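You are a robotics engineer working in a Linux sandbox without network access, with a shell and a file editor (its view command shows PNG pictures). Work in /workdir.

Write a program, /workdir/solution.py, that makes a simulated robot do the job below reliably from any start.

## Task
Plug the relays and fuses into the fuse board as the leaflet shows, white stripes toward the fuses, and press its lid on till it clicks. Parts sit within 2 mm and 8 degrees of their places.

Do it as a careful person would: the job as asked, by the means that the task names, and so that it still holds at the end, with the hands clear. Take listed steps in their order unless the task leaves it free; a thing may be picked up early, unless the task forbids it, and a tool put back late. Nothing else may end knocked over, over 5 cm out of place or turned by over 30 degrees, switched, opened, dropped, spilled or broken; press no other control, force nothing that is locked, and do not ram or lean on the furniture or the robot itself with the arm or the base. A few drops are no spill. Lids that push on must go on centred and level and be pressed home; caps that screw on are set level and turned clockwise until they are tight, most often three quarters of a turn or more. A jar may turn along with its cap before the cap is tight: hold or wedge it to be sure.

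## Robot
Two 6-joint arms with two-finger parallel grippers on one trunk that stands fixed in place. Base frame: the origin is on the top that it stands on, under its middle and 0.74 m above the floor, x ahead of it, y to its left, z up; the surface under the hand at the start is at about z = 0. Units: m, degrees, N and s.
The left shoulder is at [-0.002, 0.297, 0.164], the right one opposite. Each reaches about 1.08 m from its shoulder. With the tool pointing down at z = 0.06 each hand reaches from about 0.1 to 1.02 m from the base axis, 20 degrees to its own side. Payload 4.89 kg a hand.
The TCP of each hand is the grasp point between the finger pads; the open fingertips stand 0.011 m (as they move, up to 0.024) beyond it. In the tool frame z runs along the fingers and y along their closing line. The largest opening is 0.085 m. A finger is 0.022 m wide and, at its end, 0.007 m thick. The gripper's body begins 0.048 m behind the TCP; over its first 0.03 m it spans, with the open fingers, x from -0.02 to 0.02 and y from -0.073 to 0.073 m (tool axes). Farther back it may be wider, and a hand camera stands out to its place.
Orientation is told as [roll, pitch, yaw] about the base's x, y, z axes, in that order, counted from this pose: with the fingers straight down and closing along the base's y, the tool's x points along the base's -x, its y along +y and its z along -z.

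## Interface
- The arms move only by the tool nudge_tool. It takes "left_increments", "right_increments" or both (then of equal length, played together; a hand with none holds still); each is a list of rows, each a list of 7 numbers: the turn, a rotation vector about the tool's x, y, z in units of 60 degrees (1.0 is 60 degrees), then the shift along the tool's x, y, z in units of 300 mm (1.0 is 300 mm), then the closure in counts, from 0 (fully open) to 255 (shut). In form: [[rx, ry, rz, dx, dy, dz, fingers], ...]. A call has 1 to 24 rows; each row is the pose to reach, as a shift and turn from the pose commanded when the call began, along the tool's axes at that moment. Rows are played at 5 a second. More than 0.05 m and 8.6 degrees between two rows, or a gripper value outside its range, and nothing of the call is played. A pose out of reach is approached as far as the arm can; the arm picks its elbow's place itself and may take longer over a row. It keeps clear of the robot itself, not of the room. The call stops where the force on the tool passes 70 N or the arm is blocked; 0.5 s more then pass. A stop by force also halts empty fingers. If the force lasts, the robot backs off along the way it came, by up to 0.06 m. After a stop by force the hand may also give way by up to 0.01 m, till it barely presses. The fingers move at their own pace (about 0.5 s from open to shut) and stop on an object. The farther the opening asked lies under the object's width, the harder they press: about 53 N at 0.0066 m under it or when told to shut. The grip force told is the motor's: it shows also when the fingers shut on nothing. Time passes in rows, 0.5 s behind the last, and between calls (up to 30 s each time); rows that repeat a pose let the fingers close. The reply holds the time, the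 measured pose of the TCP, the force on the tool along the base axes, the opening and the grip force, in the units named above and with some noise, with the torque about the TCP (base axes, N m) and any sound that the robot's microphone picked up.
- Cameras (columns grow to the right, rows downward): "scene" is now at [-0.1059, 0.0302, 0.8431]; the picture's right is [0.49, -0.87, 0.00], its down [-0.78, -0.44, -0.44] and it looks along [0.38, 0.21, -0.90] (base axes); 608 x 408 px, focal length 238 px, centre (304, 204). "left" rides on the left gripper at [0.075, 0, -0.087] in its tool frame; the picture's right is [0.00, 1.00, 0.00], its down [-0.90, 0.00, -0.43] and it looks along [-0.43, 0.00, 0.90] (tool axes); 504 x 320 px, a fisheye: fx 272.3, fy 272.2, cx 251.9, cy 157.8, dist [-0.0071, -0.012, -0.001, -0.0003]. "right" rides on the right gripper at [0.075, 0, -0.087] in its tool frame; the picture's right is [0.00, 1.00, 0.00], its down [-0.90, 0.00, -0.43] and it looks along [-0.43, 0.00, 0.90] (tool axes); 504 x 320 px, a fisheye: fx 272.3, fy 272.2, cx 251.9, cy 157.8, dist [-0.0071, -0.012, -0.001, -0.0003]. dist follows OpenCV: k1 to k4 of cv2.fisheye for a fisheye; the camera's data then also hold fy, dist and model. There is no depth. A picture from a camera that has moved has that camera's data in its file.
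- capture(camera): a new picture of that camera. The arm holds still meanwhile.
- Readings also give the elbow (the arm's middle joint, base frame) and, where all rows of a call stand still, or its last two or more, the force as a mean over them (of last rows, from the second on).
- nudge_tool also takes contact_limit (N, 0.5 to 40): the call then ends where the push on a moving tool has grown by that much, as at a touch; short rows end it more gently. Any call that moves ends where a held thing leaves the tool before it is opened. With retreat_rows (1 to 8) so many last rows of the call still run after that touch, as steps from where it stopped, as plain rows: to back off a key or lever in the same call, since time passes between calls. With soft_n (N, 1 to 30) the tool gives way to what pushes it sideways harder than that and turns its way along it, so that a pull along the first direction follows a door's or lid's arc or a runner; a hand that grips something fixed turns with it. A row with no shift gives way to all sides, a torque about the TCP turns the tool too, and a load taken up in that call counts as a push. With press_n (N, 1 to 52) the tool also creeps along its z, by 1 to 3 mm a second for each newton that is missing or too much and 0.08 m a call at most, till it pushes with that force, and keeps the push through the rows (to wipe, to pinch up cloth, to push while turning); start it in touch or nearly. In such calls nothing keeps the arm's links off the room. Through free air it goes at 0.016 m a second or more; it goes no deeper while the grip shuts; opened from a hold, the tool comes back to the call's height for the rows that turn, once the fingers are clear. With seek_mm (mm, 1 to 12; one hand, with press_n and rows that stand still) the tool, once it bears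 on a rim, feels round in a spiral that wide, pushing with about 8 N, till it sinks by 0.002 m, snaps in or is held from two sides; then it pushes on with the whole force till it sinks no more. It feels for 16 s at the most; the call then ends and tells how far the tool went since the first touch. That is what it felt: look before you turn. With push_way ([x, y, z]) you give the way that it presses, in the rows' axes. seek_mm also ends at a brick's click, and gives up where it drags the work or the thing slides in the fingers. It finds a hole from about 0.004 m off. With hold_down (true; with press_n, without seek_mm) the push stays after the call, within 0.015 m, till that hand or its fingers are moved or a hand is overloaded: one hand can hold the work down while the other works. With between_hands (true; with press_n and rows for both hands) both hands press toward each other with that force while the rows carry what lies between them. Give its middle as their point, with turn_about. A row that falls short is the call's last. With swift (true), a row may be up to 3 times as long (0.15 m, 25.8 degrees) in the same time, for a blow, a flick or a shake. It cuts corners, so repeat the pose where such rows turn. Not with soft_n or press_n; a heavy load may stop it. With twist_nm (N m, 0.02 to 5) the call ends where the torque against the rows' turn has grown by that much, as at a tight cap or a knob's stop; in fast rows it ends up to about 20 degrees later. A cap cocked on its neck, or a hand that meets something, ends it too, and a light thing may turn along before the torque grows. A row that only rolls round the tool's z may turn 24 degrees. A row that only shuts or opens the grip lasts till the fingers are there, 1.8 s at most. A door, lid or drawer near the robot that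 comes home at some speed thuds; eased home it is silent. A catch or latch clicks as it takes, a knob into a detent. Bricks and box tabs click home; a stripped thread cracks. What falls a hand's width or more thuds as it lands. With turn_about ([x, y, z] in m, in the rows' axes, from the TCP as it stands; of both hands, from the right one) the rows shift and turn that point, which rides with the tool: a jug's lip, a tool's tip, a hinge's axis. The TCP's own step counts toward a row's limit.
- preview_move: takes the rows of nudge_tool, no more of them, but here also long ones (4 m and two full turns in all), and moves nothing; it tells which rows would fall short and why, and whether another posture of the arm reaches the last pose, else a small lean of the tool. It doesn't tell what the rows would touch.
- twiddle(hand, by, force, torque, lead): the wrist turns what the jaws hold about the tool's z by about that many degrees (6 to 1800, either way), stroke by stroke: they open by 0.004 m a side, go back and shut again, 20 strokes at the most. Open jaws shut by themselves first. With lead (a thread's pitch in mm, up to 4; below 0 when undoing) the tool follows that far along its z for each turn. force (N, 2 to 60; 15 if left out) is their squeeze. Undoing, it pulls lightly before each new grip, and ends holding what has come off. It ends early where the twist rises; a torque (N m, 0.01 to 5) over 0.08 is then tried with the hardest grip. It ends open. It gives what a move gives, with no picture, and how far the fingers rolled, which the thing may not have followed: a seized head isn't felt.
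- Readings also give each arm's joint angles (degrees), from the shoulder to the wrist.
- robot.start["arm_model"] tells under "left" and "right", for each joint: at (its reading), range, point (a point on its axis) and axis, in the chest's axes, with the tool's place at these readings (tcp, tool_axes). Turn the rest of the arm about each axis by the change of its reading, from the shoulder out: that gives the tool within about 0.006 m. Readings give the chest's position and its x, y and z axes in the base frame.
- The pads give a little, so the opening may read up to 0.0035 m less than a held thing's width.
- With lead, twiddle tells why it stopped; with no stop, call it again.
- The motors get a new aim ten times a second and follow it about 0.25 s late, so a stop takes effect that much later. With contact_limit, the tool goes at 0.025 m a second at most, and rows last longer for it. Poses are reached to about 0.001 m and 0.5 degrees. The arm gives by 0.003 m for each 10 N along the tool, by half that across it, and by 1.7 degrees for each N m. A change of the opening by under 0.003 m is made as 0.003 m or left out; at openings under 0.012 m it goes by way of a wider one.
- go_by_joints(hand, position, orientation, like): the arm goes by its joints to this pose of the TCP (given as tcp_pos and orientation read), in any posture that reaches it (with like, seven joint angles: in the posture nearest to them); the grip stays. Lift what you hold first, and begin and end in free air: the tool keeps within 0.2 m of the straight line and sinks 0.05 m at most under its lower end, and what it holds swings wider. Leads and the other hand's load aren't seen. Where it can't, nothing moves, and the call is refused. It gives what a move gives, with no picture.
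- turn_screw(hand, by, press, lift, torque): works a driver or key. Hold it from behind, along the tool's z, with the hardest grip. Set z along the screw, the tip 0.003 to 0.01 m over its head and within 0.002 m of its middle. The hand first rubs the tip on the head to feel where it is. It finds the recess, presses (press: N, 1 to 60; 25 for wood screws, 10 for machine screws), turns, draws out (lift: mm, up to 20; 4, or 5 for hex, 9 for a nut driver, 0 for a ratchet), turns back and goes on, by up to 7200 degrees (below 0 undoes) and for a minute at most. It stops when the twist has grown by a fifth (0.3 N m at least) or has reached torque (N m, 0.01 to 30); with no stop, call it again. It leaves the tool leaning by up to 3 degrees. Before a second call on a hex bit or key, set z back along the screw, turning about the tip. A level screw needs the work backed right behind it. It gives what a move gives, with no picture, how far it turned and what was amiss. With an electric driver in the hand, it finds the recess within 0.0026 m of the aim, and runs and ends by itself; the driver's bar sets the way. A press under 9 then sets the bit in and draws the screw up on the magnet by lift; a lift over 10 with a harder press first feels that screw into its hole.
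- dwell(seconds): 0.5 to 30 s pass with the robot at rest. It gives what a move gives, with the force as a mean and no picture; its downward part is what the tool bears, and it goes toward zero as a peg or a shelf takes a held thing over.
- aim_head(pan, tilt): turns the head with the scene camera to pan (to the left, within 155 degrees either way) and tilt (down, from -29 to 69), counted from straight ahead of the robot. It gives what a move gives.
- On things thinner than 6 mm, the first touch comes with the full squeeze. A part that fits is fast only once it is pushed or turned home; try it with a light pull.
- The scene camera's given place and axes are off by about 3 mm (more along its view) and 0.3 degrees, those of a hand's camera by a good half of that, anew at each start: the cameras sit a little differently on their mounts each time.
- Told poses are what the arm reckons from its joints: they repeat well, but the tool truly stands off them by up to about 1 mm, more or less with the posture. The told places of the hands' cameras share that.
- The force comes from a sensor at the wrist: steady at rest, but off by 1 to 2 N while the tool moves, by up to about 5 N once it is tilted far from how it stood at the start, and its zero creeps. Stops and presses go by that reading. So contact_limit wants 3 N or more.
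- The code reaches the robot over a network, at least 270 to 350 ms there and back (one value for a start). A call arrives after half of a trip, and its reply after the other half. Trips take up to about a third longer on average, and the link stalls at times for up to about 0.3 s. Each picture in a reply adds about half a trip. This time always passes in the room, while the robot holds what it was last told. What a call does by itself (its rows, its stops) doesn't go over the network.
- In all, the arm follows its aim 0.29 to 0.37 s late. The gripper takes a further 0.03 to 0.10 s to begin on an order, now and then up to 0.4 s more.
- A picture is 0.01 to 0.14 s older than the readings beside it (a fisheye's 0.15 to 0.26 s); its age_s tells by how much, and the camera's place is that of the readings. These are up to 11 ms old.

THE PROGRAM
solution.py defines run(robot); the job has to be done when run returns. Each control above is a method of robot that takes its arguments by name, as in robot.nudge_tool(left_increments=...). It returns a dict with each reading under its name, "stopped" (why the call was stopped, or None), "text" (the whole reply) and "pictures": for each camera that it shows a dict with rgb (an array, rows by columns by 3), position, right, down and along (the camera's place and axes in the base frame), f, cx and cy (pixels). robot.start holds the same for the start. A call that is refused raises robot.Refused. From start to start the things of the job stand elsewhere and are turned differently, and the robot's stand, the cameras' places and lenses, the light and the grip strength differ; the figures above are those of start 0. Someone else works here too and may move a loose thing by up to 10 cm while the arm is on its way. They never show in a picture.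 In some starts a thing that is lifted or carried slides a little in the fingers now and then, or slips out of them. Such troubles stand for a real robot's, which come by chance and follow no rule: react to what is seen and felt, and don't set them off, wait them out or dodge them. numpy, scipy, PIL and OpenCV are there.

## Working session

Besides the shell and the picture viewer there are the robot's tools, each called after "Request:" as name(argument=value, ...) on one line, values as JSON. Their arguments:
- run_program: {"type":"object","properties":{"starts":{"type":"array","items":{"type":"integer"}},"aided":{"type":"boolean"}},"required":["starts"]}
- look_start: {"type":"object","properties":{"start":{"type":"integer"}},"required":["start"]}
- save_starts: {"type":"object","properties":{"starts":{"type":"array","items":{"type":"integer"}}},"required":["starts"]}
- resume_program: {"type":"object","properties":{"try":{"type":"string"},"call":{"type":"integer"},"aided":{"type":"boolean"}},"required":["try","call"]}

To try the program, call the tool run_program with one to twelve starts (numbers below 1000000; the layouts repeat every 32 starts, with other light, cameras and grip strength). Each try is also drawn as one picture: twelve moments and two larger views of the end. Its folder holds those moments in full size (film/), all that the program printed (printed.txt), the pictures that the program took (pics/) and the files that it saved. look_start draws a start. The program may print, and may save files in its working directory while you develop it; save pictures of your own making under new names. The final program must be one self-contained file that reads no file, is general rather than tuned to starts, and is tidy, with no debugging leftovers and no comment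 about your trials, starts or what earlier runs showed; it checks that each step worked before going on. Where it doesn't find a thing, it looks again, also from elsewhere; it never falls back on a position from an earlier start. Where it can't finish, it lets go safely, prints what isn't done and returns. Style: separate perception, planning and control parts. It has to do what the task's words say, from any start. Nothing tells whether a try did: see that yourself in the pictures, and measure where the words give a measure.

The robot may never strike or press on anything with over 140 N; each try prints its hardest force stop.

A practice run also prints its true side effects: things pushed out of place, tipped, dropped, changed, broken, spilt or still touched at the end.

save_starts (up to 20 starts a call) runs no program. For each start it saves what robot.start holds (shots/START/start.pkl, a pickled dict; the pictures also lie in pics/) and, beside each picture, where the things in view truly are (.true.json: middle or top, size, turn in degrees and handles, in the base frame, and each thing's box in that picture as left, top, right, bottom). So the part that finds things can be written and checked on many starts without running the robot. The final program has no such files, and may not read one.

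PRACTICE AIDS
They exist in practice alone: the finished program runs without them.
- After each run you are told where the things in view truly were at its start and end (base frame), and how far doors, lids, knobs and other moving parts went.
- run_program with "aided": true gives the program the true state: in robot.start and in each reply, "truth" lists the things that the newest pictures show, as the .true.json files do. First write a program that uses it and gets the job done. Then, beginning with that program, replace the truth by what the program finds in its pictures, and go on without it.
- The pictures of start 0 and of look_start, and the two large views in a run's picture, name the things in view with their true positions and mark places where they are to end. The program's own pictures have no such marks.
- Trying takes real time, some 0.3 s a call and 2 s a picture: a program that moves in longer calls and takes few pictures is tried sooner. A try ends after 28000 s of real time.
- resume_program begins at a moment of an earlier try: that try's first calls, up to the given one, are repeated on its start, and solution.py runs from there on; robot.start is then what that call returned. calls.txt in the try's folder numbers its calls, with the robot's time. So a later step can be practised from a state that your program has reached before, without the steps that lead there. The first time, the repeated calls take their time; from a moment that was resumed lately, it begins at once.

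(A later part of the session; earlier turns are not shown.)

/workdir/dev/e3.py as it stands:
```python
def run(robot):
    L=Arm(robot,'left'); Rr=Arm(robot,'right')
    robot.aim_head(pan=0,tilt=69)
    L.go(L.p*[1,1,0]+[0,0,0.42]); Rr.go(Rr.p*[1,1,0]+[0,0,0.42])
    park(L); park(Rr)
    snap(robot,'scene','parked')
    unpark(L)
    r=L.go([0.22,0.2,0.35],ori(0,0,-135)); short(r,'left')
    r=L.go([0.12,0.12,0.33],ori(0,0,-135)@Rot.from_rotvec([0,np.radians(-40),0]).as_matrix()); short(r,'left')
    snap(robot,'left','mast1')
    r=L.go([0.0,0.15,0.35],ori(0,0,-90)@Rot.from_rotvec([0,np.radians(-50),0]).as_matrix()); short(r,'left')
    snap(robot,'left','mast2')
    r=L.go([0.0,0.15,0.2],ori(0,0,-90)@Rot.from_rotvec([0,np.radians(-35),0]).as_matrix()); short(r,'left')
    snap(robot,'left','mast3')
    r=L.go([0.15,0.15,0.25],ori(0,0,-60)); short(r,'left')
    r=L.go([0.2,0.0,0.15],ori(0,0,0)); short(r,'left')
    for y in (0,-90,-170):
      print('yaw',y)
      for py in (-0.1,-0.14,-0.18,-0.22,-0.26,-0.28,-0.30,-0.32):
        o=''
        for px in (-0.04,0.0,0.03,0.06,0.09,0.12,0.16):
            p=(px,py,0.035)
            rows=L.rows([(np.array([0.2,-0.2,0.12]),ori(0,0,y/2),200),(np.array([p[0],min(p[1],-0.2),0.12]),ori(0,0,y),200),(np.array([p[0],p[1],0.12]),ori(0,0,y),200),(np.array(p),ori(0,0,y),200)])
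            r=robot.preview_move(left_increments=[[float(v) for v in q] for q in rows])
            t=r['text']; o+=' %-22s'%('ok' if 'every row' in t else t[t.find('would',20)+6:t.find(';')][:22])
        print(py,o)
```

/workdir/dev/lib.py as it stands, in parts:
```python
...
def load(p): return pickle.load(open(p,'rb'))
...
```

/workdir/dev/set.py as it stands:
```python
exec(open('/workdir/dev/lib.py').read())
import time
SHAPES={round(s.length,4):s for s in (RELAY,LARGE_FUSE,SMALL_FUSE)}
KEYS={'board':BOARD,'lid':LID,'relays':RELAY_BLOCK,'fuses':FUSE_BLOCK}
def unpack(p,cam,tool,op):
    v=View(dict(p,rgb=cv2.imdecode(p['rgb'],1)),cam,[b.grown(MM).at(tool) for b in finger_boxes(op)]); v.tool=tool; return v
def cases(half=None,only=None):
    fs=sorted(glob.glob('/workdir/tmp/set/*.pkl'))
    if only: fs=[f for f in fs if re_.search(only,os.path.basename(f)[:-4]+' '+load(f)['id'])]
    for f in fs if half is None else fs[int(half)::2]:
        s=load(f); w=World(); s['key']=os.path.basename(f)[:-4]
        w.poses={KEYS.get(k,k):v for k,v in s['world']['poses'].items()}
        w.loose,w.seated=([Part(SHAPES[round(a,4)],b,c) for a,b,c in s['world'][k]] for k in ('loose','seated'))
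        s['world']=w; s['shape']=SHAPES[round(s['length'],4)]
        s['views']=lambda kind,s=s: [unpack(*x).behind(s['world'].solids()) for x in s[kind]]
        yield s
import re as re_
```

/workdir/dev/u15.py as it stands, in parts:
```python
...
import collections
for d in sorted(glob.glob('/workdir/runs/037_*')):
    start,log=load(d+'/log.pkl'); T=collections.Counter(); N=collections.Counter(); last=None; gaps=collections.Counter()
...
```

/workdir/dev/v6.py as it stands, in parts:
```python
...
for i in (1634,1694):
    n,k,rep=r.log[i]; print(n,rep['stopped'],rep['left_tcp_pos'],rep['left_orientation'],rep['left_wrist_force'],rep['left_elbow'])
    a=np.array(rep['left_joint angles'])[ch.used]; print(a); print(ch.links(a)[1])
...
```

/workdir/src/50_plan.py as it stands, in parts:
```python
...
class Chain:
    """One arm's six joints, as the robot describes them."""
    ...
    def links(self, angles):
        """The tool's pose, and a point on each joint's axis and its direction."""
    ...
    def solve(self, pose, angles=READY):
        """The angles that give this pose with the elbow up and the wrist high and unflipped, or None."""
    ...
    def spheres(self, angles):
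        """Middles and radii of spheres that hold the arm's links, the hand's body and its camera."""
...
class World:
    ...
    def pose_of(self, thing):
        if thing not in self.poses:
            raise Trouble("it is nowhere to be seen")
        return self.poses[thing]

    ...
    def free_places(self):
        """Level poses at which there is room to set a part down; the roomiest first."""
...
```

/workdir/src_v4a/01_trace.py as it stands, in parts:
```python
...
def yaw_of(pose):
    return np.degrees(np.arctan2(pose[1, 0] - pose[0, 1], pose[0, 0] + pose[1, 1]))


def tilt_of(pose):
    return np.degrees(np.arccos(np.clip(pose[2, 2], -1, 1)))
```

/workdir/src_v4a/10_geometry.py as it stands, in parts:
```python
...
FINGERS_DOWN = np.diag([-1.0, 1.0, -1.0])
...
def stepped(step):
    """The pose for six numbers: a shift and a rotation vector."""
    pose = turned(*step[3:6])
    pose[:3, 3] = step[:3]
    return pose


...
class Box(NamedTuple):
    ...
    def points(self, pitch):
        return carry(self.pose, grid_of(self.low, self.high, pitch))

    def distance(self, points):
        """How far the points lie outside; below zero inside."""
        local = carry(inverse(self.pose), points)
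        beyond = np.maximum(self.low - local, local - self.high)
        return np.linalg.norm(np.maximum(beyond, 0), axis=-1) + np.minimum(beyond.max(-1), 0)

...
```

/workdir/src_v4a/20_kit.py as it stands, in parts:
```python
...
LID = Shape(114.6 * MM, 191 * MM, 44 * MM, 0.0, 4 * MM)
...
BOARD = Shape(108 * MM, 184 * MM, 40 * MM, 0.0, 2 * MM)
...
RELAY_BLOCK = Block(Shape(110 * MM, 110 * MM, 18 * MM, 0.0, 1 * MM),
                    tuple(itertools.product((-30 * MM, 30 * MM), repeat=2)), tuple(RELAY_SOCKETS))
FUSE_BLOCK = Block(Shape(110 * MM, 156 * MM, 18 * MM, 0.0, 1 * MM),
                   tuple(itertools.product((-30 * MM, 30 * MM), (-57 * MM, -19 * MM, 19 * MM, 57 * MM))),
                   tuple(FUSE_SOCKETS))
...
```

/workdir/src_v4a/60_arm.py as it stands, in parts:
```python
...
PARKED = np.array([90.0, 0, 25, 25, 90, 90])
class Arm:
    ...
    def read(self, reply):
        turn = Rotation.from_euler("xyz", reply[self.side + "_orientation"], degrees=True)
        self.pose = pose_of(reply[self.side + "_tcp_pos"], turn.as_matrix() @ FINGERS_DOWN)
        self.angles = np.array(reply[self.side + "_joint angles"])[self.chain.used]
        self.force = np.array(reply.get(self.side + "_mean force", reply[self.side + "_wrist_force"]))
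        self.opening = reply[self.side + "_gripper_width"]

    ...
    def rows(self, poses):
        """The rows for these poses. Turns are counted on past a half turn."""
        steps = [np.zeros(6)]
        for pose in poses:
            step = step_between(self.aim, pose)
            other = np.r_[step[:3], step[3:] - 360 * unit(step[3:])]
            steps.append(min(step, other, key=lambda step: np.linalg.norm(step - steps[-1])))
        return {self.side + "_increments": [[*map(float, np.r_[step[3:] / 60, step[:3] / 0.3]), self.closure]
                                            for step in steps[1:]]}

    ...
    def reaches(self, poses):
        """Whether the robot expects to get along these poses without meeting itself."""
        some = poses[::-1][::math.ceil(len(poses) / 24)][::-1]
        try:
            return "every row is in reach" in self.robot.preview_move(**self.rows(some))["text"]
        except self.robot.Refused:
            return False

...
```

```bash
cd /workdir; ls runs | tail -8; ls runs/037_start119 runs/037_start119/film | head -40; python - <<'PY'
exec(open('/workdir/dev/set.py').read())
seen=set()
for s in cases():
    k=s['id'][:3]
    if k in seen: continue
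    seen.add(k); w=s['world']
    print(k,{(n if isinstance(n,str) else {BOARD:'board',LID:'lid',RELAY_BLOCK:'R',FUSE_BLOCK:'F'}[n]):(p[:2,3].round(2).tolist(),round(yaw_of(p))) for n,p in w.poses.items()})
    print('   ',[p[:3,3].round(2).tolist() for p in w.free_places()[::8]])
PY
```

```text
036_start115
036_start116
036_start117
036_start118
037_start119
037_start120
037_start121
037_start122
runs/037_start119:
cal.pkl
calls.txt
film
film.png
log.pkl
pics
printed.txt
solution.py
trace.txt

runs/037_start119/film:
00_0s.png
01_110s.png
02_311s.png
03_759s.png
04_1027s.png
05_1565s.png
06_1973s.png
07_2455s.png
08_2927s.png
09_3423s.png
10_3920s.png
11_4390s.png
119 {'board': ([0.18, -0.0], 0), 'lid': ([0.25, 0.29], 13), 'R': ([0.05, 0.23], 78), 'F': ([0.23, -0.26], -6), 'leaflet': ([0.47, -0.03], -7), 'wall': ([0.0, -0.54], 0)}
    [[0.06, -0.28, 0.0], [0.06, -0.21, 0.0], [0.13, -0.21, 0.0], [0.34, 0.14, 0.0], [0.23, -0.26, 0.02], [0.13, -0.28, 0.0], [0.27, 0.22, 0.04], [0.24, 0.36, 0.04], [0.06, -0.14, 0.0], [0.34, -0.28, 0.0], [0.06, 0.07, 0.0], [0.06, -0.07, 0.0]]
120 {'board': ([0.18, -0.0], 0), 'lid': ([0.24, 0.28], -2), 'R': ([0.05, 0.13], -92), 'F': ([0.18, -0.24], 25), 'leaflet': ([0.51, 0.08], 4), 'wall': ([0.0, -0.54], 0)}
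    [[0.06, 0.28, 0.0], [0.34, -0.21, 0.0], [0.34, -0.28, 0.0], [0.06, -0.28, 0.0], [0.34, -0.14, 0.0], [0.34, -0.07, 0.0], [0.34, 0.0, 0.0], [0.34, 0.07, 0.0], [0.18, -0.24, 0.02], [0.34, 0.14, 0.0], [0.27, -0.21, 0.0], [0.06, -0.21, 0.0], [0.13, 0.28, 0.0], [0.23, 0.21, 0.04], [0.24, 0.35, 0.04], [0.34, 0.21, 0.0], [0.13, 0.21, 0.0], [0.34, 0.28, 0.0], [0.06, -0.14, 0.0], [0.06, -0.07, 0.0]]
121 {'board': ([0.18, 0.0], 0), 'lid': ([0.25, 0.24], -3), 'R': ([0.06, 0.25], -19), 'F': ([0.1, -0.22], 23), 'leaflet': ([0.45, 0.1], 4), 'wall': ([0.0, -0.54], 0)}
    [[0.34, -0.28, 0.0], [0.27, -0.28, 0.0], [0.27, -0.21, 0.0], [0.34, -0.21, 0.0], [0.1, -0.22, 0.02], [0.25, 0.17, 0.04], [0.25, 0.31, 0.04], [0.06, 0.14, 0.0], [0.06, 0.07, 0.0], [0.06, -0.07, 0.0]]
122 {'board': ([0.18, 0.0], 0), 'lid': ([0.29, 0.29], 17), 'R': ([0.04, 0.12], 81), 'F': ([0.2, -0.23], 20), 'leaflet': ([0.41, -0.08], -2), 'wall': ([0.0, -0.54], 0)}
    [[0.06, 0.28, 0.0], [0.06, -0.28, 0.0], [0.13, 0.28, 0.0], [0.06, -0.21, 0.0], [0.13, 0.21, 0.0], [0.2, -0.23, 0.02], [0.04, 0.12, 0.02], [0.2, 0.21, 0.0], [0.31, 0.23, 0.04], [0.27, 0.36, 0.04], [0.06, -0.14, 0.0], [0.06, -0.07, 0.0]]
113 {'board': ([0.18, -0.05], 0), 'lid': ([0.25, 0.2], 6), 'R': ([0.08, 0.15], -15), 'F': ([0.07, -0.18], 33), 'leaflet': ([0.48, -0.08], 3), 'wall': ([-0.01, -0.6], 0)}
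    [[0.27, -0.28, 0.0], [0.2, -0.28, 0.0], [0.06, 0.28, 0.0], [0.34, -0.28, 0.0], [0.34, -0.21, 0.0], [0.34, -0.14, 0.0], [0.13, 0.28, 0.0], [0.26, 0.13, 0.04], [0.24, 0.27, 0.04], [0.27, -0.21, 0.0], [0.34, 0.28, 0.0], [0.2, -0.21, 0.0]]
114 {'board': ([0.18, 0.0], 0), 'lid': ([0.26, 0.22], -5), 'R': ([0.1, 0.25], -70), 'F': ([0.21, -0.27], -14), 'leaflet': ([0.49, 0.09], -12), 'wall': ([0.01, -0.54], 0)}
    [[0.06, -0.28, 0.0], [0.06, -0.21, 0.0], [0.34, -0.28, 0.0], [0.34, -0.21, 0.0], [0.21, -0.27, 0.02], [0.34, 0.07, 0.0], [0.27, 0.29, 0.04], [0.25, 0.15, 0.04], [0.06, 0.14, 0.0], [0.06, -0.14, 0.0], [0.06, 0.07, 0.0], [0.06, -0.07, 0.0]]
115 {'board': ([0.18, 0.0], 0), 'lid': ([0.22, 0.21], -3), 'R': ([0.07, 0.25], 17), 'F': ([0.06, -0.24], 1), 'leaflet': ([0.43, 0.07], 0), 'wall': ([0.0, -0.54], 0)}
    [[0.27, -0.28, 0.0], [0.34, -0.28, 0.0], [0.2, -0.28, 0.0], [0.27, -0.21, 0.0], [0.2, -0.21, 0.0], [0.06, -0.24, 0.02], [0.34, -0.21, 0.0], [0.23, 0.28, 0.04], [0.06, 0.14, 0.0], [0.22, 0.14, 0.04], [0.06, -0.07, 0.0], [0.06, 0.07, 0.0]]
116 {'board': ([0.18, -0.0], 0), 'lid': ([0.23, 0.27], 2), 'R': ([0.04, 0.18], 73), 'F': ([0.16, -0.24], -20), 'leaflet': ([0.41, -0.1], 3), 'wall': ([-0.0, -0.54], 0)}
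    [[0.27, -0.28, 0.0], [0.06, -0.21, 0.0], [0.16, -0.24, 0.02], [0.27, -0.21, 0.0], [0.06, 0.28, 0.0], [0.34, 0.28, 0.0], [0.34, 0.21, 0.0], [0.23, 0.2, 0.04], [0.23, 0.34, 0.04], [0.06, -0.14, 0.0], [0.13, 0.28, 0.0], [0.06, -0.07, 0.0], [0.06, 0.07, 0.0]]
117 {'board': ([0.18, -0.0], 0), 'lid': ([0.22, 0.24], 9), 'R': ([0.04, 0.13], -2), 'F': ([0.16, -0.23], 8), 'leaflet': ([0.43, 0.13], -3), 'wall': ([0.0, -0.54], 0)}
    [[0.34, -0.28, 0.0], [0.34, -0.21, 0.0], [0.06, 0.28, 0.0], [0.27, -0.21, 0.0], [0.27, -0.28, 0.0], [0.06, -0.28, 0.0], [0.16, -0.23, 0.02], [0.06, -0.21, 0.0], [0.34, -0.14, 0.0], [0.23, 0.17, 0.04], [0.21, 0.31, 0.04], [0.06, -0.14, 0.0], [0.13, 0.21, 0.0], [0.06, -0.07, 0.0]]
118 {'board': ([0.18, -0.05], 0), 'lid': ([0.26, 0.24], 0), 'R': ([0.09, 0.13], 1), 'F': ([0.07, -0.21], 26), 'leaflet': ([0.42, -0.16], -21), 'wall': ([0.0, -0.59], 0)}
    [[0.06, 0.28, 0.0], [0.13, 0.28, 0.0], [0.2, -0.28, 0.0], [0.34, 0.07, 0.0], [0.26, 0.17, 0.04], [0.26, 0.31, 0.04], [0.07, -0.21, 0.02], [0.2, -0.21, 0.0], [0.06, -0.07, 0.0]]
```

View /workdir/runs/037_start119/film/01_110s.png

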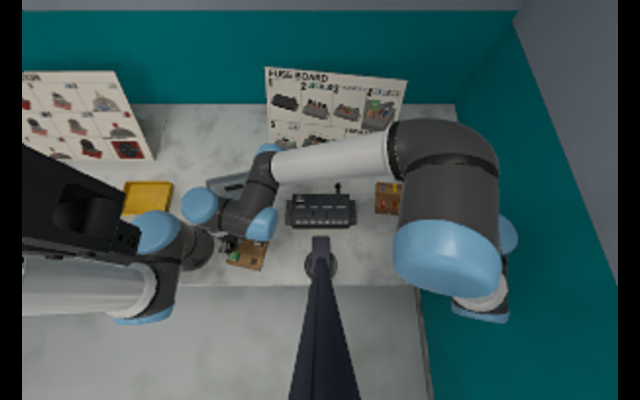

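```bash
cd /workdir; cat dev/samples.py | head -60; cat dev/rp.py
```

```text
exec(open('/workdir/dev/rp.py').read())
SHAPES={round(s.length,4):s for s in (RELAY,LARGE_FUSE,SMALL_FUSE)}
KEYS={'board':BOARD,'lid':LID,'relays':RELAY_BLOCK,'fuses':FUSE_BLOCK}
def samples(run='036'):
    for d in sorted(glob.glob('/workdir/runs/'+run+'_*')):
        r=Run(os.path.basename(d))
        for l in r.trace:
            if ' SAMPLE ' in l:
                s=eval(l.split(' SAMPLE ',1)[1]); w=World()
                w.poses={KEYS.get(k,k):np.array(v) for k,v in s['poses'].items()}
                w.loose,w.seated=([Part(SHAPES[round(a,4)],b,np.array(c)) for a,b,c in s[k]] for k in ('loose','seated'))
                n=s['name'].split(); s['shape']=RELAY if n[-1]=='relay' else LARGE_FUSE if n[0]=='large' else SMALL_FUSE; s['colour']=n[-2]
                s['world']=w; s['run']=r; s['id']=d[-3:]+':'+s['name']
                s['wide']=[i for i in r.caps() if s['first']<=i<s['second']]; s['close']=[i for i in r.caps() if s['second']<=i<s['last']]
                yield s
exec(open('/workdir/dev/lib.py').read())
class Run:
    def __init__(s,name):
        s.dir=sorted(glob.glob('/workdir/runs/'+name+'*'))[0]; s.start,s.log=load(s.dir+'/log.pkl')
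        s.trace=open(s.dir+'/trace.txt').read().split('\n')
        s.mount={}; s.board={}
        for side in ('left','right'):
            s.mount[side]=inverse(s.state(-1,side)[0])@View(s.start['pictures'][side]).pose
        cache=s.dir+'/cal.pkl'
        if os.path.exists(cache): s.mount,s.board=load(cache); return
        b=None
        for l in s.trace:
            if ' calibrate [' in l:
                i=int(l[1:l.index(']')]); cs=[j for j in s.caps() if j<i]; side=s.log[cs[-1]][1]['camera']
                if side in s.board: continue
                if b is None: b=find_things(s.view([j for j in cs if s.log[j][1]["camera"]=="scene"][0]),BASES,None,True)[BOARD]
                vs=[s.view(j) for j in cs[-4:] if s.log[j][1]['camera']==side]
                top,c,sup=calibrate(vs,b); s.mount[side]=s.mount[side]@c; s.board[side]=top; b=top@shifted(z=-.04)
        pickle.dump((s.mount,s.board),open(cache,'wb'))
    def caps(s): return [i for i,(n,k,r) in enumerate(s.log) if n=='capture']
    def state(s,i,side):
        r=[r for n,k,r in s.log[:i+1] if isinstance(r,dict) and side+'_tcp_pos' in r]; r=r[-1] if r else s.start
        return pose_of(r[side+'_tcp_pos'],Rotation.from_euler('xyz',r[side+'_orientation'],degrees=True).as_matrix()@FINGERS_DOWN),r[side+'_gripper_width']
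    def view(s,i):
        n,k,r=s.log[i]; c=k['camera']; p=dict(r['pictures'][c]); p['rgb']=cv2.imdecode(p['rgb'],1)
        if c=='scene': return View(p)
        pose,op=s.state(i,c); v=View(p,pose@s.mount[c],[b.grown(MM).at(pose) for b in finger_boxes(op)]); v.tool=pose; v.opening=op; return v
def crop(v,box,sc=2,gain=1.3):
    im=(255*(v.rgb[box[1]:box[3],box[0]:box[2],::-1]/255)**(1/gain)).astype(np.uint8)
    return cv2.resize(im,None,fx=sc,fy=sc,interpolation=cv2.INTER_CUBIC)[::-1,::-1].copy()
def held_report(r):
    out=[]
    for i in r.caps():
        n,k,rep=r.log[i]
        if k['camera']=='scene' or 'truth' not in rep: continue
        tool,op=r.state(i,k['camera'])
        st=[x for _,_,x in r.log[:i] if isinstance(x,dict) and k['camera']+'_finger_force' in x][-1]
        if st[k['camera']+'_finger_force']<20: continue
        if not rep['truth']: continue
        t=min(rep['truth'],key=lambda t:np.linalg.norm(np.array(t['centre'])-tool[:3,3]))
        out.append((i,t['name'],carry(inverse(tool),t['centre'])*1e3,t.get('tilt'),round(tilt_of(tool@pose_of(axes=FINGERS_DOWN)))))
    return out
def moved_report(r):
    last={}
    for i in r.caps():
        for t in r.log[i][2].get('truth',[]):
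            if 'block' in t['name'] or 'leaflet' in t['name'] or 'tray' in t['name'] or 'lid' in t['name']:
                c=np.array(t['centre'])
                if t['name'] in last and np.linalg.norm(c-last[t['name']][0])>0.0025 and c[2]<0.035+0.2*('leaflet' in t['name']): print('  moved',i,t['name'],last[t['name']],c,t['yaw'])
                last[t['name']]=(c,t['yaw'],i)

def truth_parts(r,i):
    out=[]
    for t in r.log[i][2].get('truth',[]):
        w=t['name'].split()
        if w[-1] not in('relay','fuse'): continue
        shape=RELAY if w[-1]=='relay' else LARGE_FUSE if w[0]=='large' else SMALL_FUSE
        c=t['centre']; out.append(Part(shape,w[-2],level_pose(c[0],c[1],c[2]-(shape.height+shape.pins)/2+shape.pins,t['yaw']+90)))
    return out
```

```bash
cd /workdir; cat > dev/w1.py <<'PY'
exec(open('/workdir/dev/rp.py').read())
import re,collections
rows=[]
for d in sorted(glob.glob('/workdir/runs/037_*')):
    start,log=load(d+'/log.pkl'); st=start; ch={s:Chain(start,s) for s in('left','right')}
    for n,k,r in log:
        if n=='preview_move' and isinstance(r,dict):
            side='left' if 'left_increments' in k else 'right'
            pose=pose_of(st[side+'_tcp_pos'],Rotation.from_euler('xyz',st[side+'_orientation'],degrees=True).as_matrix()@FINGERS_DOWN)
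            P=[pose@stepped(np.r_[np.array(x[3:6])*.3,np.array(x[:3])*60]) for x in k[side+'_increments']]
            rows.append((side,P,r['text']))
        elif isinstance(r,dict) and 'left_tcp_pos' in r: st=r
pickle.dump((rows,start),open('/tmp/prev.pkl','wb'))
c=collections.Counter(re.sub(r'[-\d.]+','#',t)[:230] for s,P,t in rows)
for t,n in c.most_common(12): print(n,t.replace('\n',' | '))
print([t for s,P,t in rows if 'every row' not in t][5])
PY
python dev/w1.py
```

```text
1744 every row is in reach
109 left hand would fall short: row #, # (row #: the arm would meet the robot's body; short by # m and # degrees; no clear posture reaches the last pose from here; it does with the tool turned by [#, #, #] degrees about the base axes)
84 left hand would fall short: row #, #, #, # (row #: the arm would meet the other arm; short by # m and # degrees; no clear posture reaches the last pose from here)
84 left hand would fall short: row #, #, # (row #: the arm would meet the other arm; short by # m and # degrees; no clear posture reaches the last pose from here)
71 left hand would fall short: row #, # (row #: the arm would meet the other arm; short by # m and # degrees; no clear posture reaches the last pose from here; it does with the tool turned by [#, #, #] degrees about the base axes)
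52 left hand would fall short: row #, #, #, #, # (row #: the arm would meet the other arm; short by # m and # degrees; no clear posture reaches the last pose from here)
37 left hand would fall short: row #, #, #, # (row #: the arm would meet the robot's body; short by # m and # degrees; no clear posture reaches the last pose from here; it does with the tool turned by [#, #, #] degrees about the base
37 left hand would fall short: row #, #, # (row #: the arm would meet the other arm; short by # m and # degrees; no clear posture reaches the last pose from here; it does with the tool turned by [#, #, #] degrees about the base axes)
31 left hand would fall short: row #, #, #, # (row #: the arm would meet the other arm; short by # m and # degrees; no clear posture reaches the last pose from here; it does with the tool turned by [#, #, #] degrees about the base ax
28 right hand would fall short: row #, #, # (row #: the arm would meet the robot's body; short by # m and # degrees; no clear posture reaches the last pose from here; it does with the tool turned by [#, #, #] degrees about the base a
26 left hand would fall short: row #, #, # (row #: the arm would meet the robot's body; short by # m and # degrees; no clear posture reaches the last pose from here)
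22 left hand would fall short: row #, #, #, #, # (row #: the arm would meet the other arm; short by # m and # degrees; no clear posture reaches the last pose from here; it does with the tool turned by [#, #, #] degrees about the base
right hand would fall short: row 17 (row 17: the arm would meet the robot's body; short by 0.014 m and 0.0 degrees; another posture of the arm reaches the last pose)
```

```bash
cd /workdir; cat > dev/w2.py <<'PY'
exec(open('/workdir/dev/lib.py').read())
rows,start=load('/tmp/prev.pkl'); ch={s:Chain(start,s) for s in('left','right')}
out=[]
park={s:ch[s].spheres(PARKED) for s in ch}
for s in park: print(s,(park[s][0]-park[s][1][:,None]).min(0),(park[s][0]+park[s][1][:,None]).max(0),ch[s].links(PARKED)[1])
for side,P,t in rows:
    a=ch[side].solve(P[-1])
    if a is None: continue
    kind='ok' if 'every row' in t else 'path' if 'no clear posture' not in t and 'another posture' not in t else 'arm' if 'other arm' in t else 'body' if "robot's body" in t else 'x'
    p,r=ch[side].spheres(a); o=ch['left' if side=='right' else 'right']; q,rq=o.spheres(PARKED)
    q=np.vstack([q,np.linspace(o.points[0]*[1,1,0],o.points[0]*[1,1,0]+[0,0,.2],5)]); rq=np.r_[rq,[.07]*5]
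    d=(np.linalg.norm(p[:,None]-q,axis=2)-r[:,None]-rq).min()
    mast=Box(np.eye(4),np.array([-0.03,-0.02,0]),np.array([0.02,0.02,0.8]))
    out.append((kind,d,(mast.distance(p)-r).min(),side,P[-1][:3,3],p[(mast.distance(p)-r).argmin()]))
for k in ('ok','path','arm','body','x'):
    v=np.array([o[1:3] for o in out if o[0]==k])
    if len(v): print(k,len(v),np.percentile(v[:,0],[0,2,10,50,90,98,100]),np.percentile(v[:,1],[0,2,10,50,90,98,100]))
pickle.dump(out,open('/tmp/prev2.pkl','wb'))
PY
python dev/w2.py
```

```text
left [-0.176  0.111  0.104] [0.113 0.48  0.989] [[ 0.06   0.42   0.164]
 [-0.078  0.42   0.164]
 [ 0.053  0.42   0.589]
 [ 0.053  0.254  0.944]
 [-0.074  0.254  0.944]
 [-0.074  0.154  0.844]]
right [-0.176 -0.48   0.104] [ 0.113 -0.112  0.989] [[ 0.06  -0.42   0.164]
 [-0.078 -0.42   0.164]
 [ 0.053 -0.42   0.589]
 [ 0.053 -0.255  0.944]
 [-0.074 -0.255  0.944]
 [-0.074 -0.155  0.844]]
ok 1710 [0.002 0.045 0.087 0.208 0.346 0.406 0.511] [-0.053 -0.019  0.036  0.076  0.143  0.188  0.243]
arm 474 [-0.077 -0.066 -0.05   0.005  0.034  0.055  0.454] [-0.075 -0.071 -0.034  0.029  0.052  0.068  0.086]
body 403 [-0.077 -0.074 -0.003  0.155  0.426  0.516  0.544] [-0.075 -0.075 -0.062 -0.022  0.156  0.204  0.215]
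```

```bash
cd /workdir; cat > dev/w3.py <<'PY'
exec(open('/workdir/dev/lib.py').read())
rows,start=load('/tmp/prev.pkl')
import collections
T=collections.defaultdict(lambda:[0,0])
for side,P,t in rows:
    tilt=tilt_of(P[-1]@pose_of(axes=FINGERS_DOWN))
    if P[-1][2,3]>0.07 or tilt<25: continue
    k=(side,round(P[-1][0,3]/.07)*7,round(P[-1][1,3]/.07)*7); T[k][0]+='every row' in t; T[k][1]+=1
for side in('left','right'):
    print(side)
    for x in range(35,-8,-7): print('%3d'%x,' '.join('%3d/%-3d'%tuple(T[(side,x,y)]) if (side,x,y) in T else '   .   ' for y in range(35,-36,-7)))
PY
python dev/w3.py
```

```text
left
 35    .       .       .       .       .      5/5     2/2     7/7    28/40   19/55     .   
 28   1/7     1/1     1/1     1/1      .       .       .       .      5/29    2/26     .   
 21    .       .       .      2/2      .       .       .      4/4    26/30   15/19    1/2  
 14    .      1/4     0/3      .       .       .      4/4      .     11/19   14/68    0/4  
  7    .      9/39    2/2     8/8      .       .      2/6      .     22/122   3/83     .   
  0    .       .       .      1/4      .       .       .       .       .       .       .   
 -7    .       .       .       .       .       .       .       .       .       .       .   
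right
 35    .       .       .      3/3      .       .       .       .       .      3/3      .   
 28    .       .       .       .       .       .       .       .       .       .       .   
 21    .       .       .       .       .       .       .       .       .       .       .   
 14    .       .       .       .       .       .       .       .       .       .       .   
  7    .       .       .       .       .       .       .       .      3/14     .       .   
  0    .       .      0/4      .       .       .       .       .       .       .       .   
 -7    .       .       .       .       .       .       .       .       .       .       .   
```

```bash
cd /workdir; cat > dev/w4.py <<'PY'
exec(open('/workdir/dev/lib.py').read())
rows,start=load('/tmp/prev.pkl'); ch={s:Chain(start,s) for s in('left','right')}
S=[];ok=[];kinds=[]
for side,P,t in rows:
    a=ch[side].solve(P[-1])
    if a is None: continue
    good='every row' in t
    if not good and 'no clear posture' not in t and 'another' not in t: continue
    p,r=ch[side].spheres(a); S.append((p*([1,1,1] if side=='left' else [1,-1,1]),r)); ok.append(good); kinds.append('ok' if good else 'arm' if 'other arm' in t else 'body')
P=np.array([s[0] for s in S]); R=S[0][1]; ok=np.array(ok); kinds=np.array(kinds)
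def hit(lo,hi): return (Box(np.eye(4),np.array(lo),np.array(hi)).distance(P)-R).min(1)<0
res=[]
for x in (.1,.12,.14,.16,.18):
  for y in (-.36,-.34,-.32,-.3,-.28):
    for z in (.25,.35,.65):
        h=hit((-.2,-.55,0),(x,y,z)); res.append((round(h[ok].mean(),3),round(h[kinds=='arm'].mean(),2),round(h[kinds=='body'].mean(),2),x,y,z))
for r in sorted(res):
    if r[0]<.05 and r[1]>.5: print(r)
res=[]
for x0 in (-.1,-.05):
 for x in (0,.02,.04,.06):
  for y in (.02,.03,.04,.06):
    for z in (.25,.4,.8):
        h=hit((x0,-y,0),(x,y,z)); res.append((round(h[ok].mean(),3),round(h[kinds=='arm'].mean(),2),round(h[kinds=='body'].mean(),2),x0,x,y,z))
for r in sorted(res)[:25]: print(r)
PY
python dev/w4.py
```

```text
(np.float64(0.0), np.float64(0.51), np.float64(0.13), 0.12, -0.36, 0.25)
(np.float64(0.0), np.float64(0.51), np.float64(0.13), 0.12, -0.36, 0.35)
(np.float64(0.0), np.float64(0.51), np.float64(0.13), 0.12, -0.36, 0.65)
(np.float64(0.0), np.float64(0.56), np.float64(0.13), 0.14, -0.36, 0.25)
(np.float64(0.0), np.float64(0.56), np.float64(0.13), 0.14, -0.36, 0.35)
(np.float64(0.0), np.float64(0.56), np.float64(0.13), 0.14, -0.36, 0.65)
(np.float64(0.001), np.float64(0.58), np.float64(0.19), 0.16, -0.36, 0.25)
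(np.float64(0.001), np.float64(0.58), np.float64(0.19), 0.16, -0.36, 0.35)
(np.float64(0.001), np.float64(0.58), np.float64(0.19), 0.16, -0.36, 0.65)
(np.float64(0.001), np.float64(0.65), np.float64(0.1), 0.1, -0.34, 0.25)
(np.float64(0.001), np.float64(0.66), np.float64(0.1), 0.1, -0.34, 0.35)
(np.float64(0.001), np.float64(0.66), np.float64(0.1), 0.1, -0.34, 0.65)
(np.float64(0.001), np.float64(0.74), np.float64(0.14), 0.12, -0.34, 0.25)
(np.float64(0.001), np.float64(0.74), np.float64(0.14), 0.12, -0.34, 0.35)
(np.float64(0.001), np.float64(0.74), np.float64(0.14), 0.12, -0.34, 0.65)
(np.float64(0.002), np.float64(0.58), np.float64(0.26), 0.18, -0.36, 0.25)
(np.float64(0.002), np.float64(0.58), np.float64(0.26), 0.18, -0.36, 0.35)
(np.float64(0.002), np.float64(0.58), np.float64(0.26), 0.18, -0.36, 0.65)
(np.float64(0.002), np.float64(0.75), np.float64(0.25), 0.14, -0.34, 0.25)
(np.float64(0.002), np.float64(0.75), np.float64(0.25), 0.14, -0.34, 0.35)
(np.float64(0.002), np.float64(0.75), np.float64(0.25), 0.14, -0.34, 0.65)
(np.float64(0.005), np.float64(0.76), np.float64(0.26), 0.16, -0.34, 0.25)
(np.float64(0.005), np.float64(0.76), np.float64(0.26), 0.16, -0.34, 0.35)
(np.float64(0.005), np.float64(0.76), np.float64(0.26), 0.16, -0.34, 0.65)
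(np.float64(0.006), np.float64(0.92), np.float64(0.21), 0.1, -0.32, 0.25)
(np.float64(0.006), np.float64(0.93), np.float64(0.21), 0.1, -0.32, 0.35)
(np.float64(0.006), np.float64(0.93), np.float64(0.21), 0.1, -0.32, 0.65)
(np.float64(0.008), np.float64(0.78), np.float64(0.26), 0.18, -0.34, 0.25)
(np.float64(0.008), np.float64(0.78), np.float64(0.26), 0.18, -0.34, 0.35)
(np.float64(0.008), np.float64(0.78), np.float64(0.26), 0.18, -0.34, 0.65)
(np.float64(0.008), np.float64(0.95), np.float64(0.32), 0.12, -0.32, 0.25)
(np.float64(0.008), np.float64(0.95), np.float64(0.32), 0.12, -0.32, 0.35)
(np.float64(0.008), np.float64(0.95), np.float64(0.32), 0.12, -0.32, 0.65)
(np.float64(0.012), np.float64(0.99), np.float64(0.36), 0.14, -0.32, 0.25)
(np.float64(0.012), np.float64(0.99), np.float64(0.36), 0.14, -0.32, 0.35)
(np.float64(0.012), np.float64(0.99), np.float64(0.36), 0.14, -0.32, 0.65)
(np.float64(0.016), np.float64(0.99), np.float64(0.37), 0.16, -0.32, 0.25)
(np.float64(0.016), np.float64(0.99), np.float64(0.37), 0.16, -0.32, 0.35)
(np.float64(0.016), np.float64(0.99), np.float64(0.37), 0.16, -0.32, 0.65)
(np.float64(0.018), np.float64(0.99), np.float64(0.38), 0.18, -0.32, 0.25)
(np.float64(0.018), np.float64(0.99), np.float64(0.38), 0.18, -0.32, 0.35)
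(np.float64(0.018), np.float64(0.99), np.float64(0.38), 0.18, -0.32, 0.65)
(np.float64(0.034), np.float64(0.93), np.float64(0.21), 0.1, -0.3, 0.25)
(np.float64(0.037), np.float64(0.99), np.float64(0.33), 0.12, -0.3, 0.25)
(np.float64(0.042), np.float64(0.94), np.float64(0.21), 0.1, -0.3, 0.35)
(np.float64(0.042), np.float64(0.94), np.float64(0.21), 0.1, -0.3, 0.65)
(np.float64(0.045), np.float64(0.99), np.float64(0.33), 0.12, -0.3, 0.35)
(np.float64(0.045), np.float64(0.99), np.float64(0.33), 0.12, -0.3, 0.65)
(np.float64(0.045), np.float64(1.0), np.float64(0.38), 0.14, -0.3, 0.25)
(np.float64(0.0), np.float64(0.04), np.float64(0.48), -0.05, 0, 0.02, 0.25)
(np.float64(0.0), np.float64(0.04), np.float64(0.49), -0.1, 0, 0.02, 0.25)
(np.float64(0.004), np.float64(0.04), np.float64(0.49), -0.05, 0, 0.03, 0.25)
(np.float64(0.004), np.float64(0.04), np.float64(0.5), -0.1, 0, 0.03, 0.25)
(np.float64(0.006), np.float64(0.05), np.float64(0.53), -0.1, 0, 0.04, 0.25)
(np.float64(0.006), np.float64(0.05), np.float64(0.53), -0.05, 0, 0.04, 0.25)
(np.float64(0.008), np.float64(0.04), np.float64(0.49), -0.05, 0.02, 0.02, 0.25)
(np.float64(0.008), np.float64(0.04), np.float64(0.5), -0.1, 0.02, 0.02, 0.25)
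(np.float64(0.008), np.float64(0.04), np.float64(0.5), -0.05, 0.02, 0.03, 0.25)
(np.float64(0.008), np.float64(0.04), np.float64(0.51), -0.1, 0.02, 0.03, 0.25)
(np.float64(0.011), np.float64(0.04), np.float64(0.49), -0.05, 0.04, 0.02, 0.25)
(np.float64(0.011), np.float64(0.04), np.float64(0.5), -0.1, 0.04, 0.02, 0.25)
(np.float64(0.012), np.float64(0.07), np.float64(0.56), -0.1, 0.02, 0.04, 0.25)
(np.float64(0.012), np.float64(0.07), np.float64(0.56), -0.05, 0.02, 0.04, 0.25)
(np.float64(0.013), np.float64(0.06), np.float64(0.52), -0.05, 0.04, 0.03, 0.25)
(np.float64(0.013), np.float64(0.06), np.float64(0.53), -0.1, 0.04, 0.03, 0.25)
(np.float64(0.014), np.float64(0.08), np.float64(0.55), -0.1, 0, 0.06, 0.25)
(np.float64(0.014), np.float64(0.08), np.float64(0.55), -0.05, 0, 0.06, 0.25)
(np.float64(0.016), np.float64(0.04), np.float64(0.5), -0.05, 0.06, 0.02, 0.25)
(np.float64(0.016), np.float64(0.04), np.float64(0.51), -0.1, 0.06, 0.02, 0.25)
(np.float64(0.017), np.float64(0.06), np.float64(0.53), -0.05, 0.06, 0.03, 0.25)
(np.float64(0.017), np.float64(0.06), np.float64(0.54), -0.1, 0.06, 0.03, 0.25)
(np.float64(0.02), np.float64(0.07), np.float64(0.56), -0.1, 0.04, 0.04, 0.25)
(np.float64(0.02), np.float64(0.07), np.float64(0.56), -0.05, 0.04, 0.04, 0.25)
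(np.float64(0.023), np.float64(0.08), np.float64(0.57), -0.1, 0.02, 0.06, 0.25)
```

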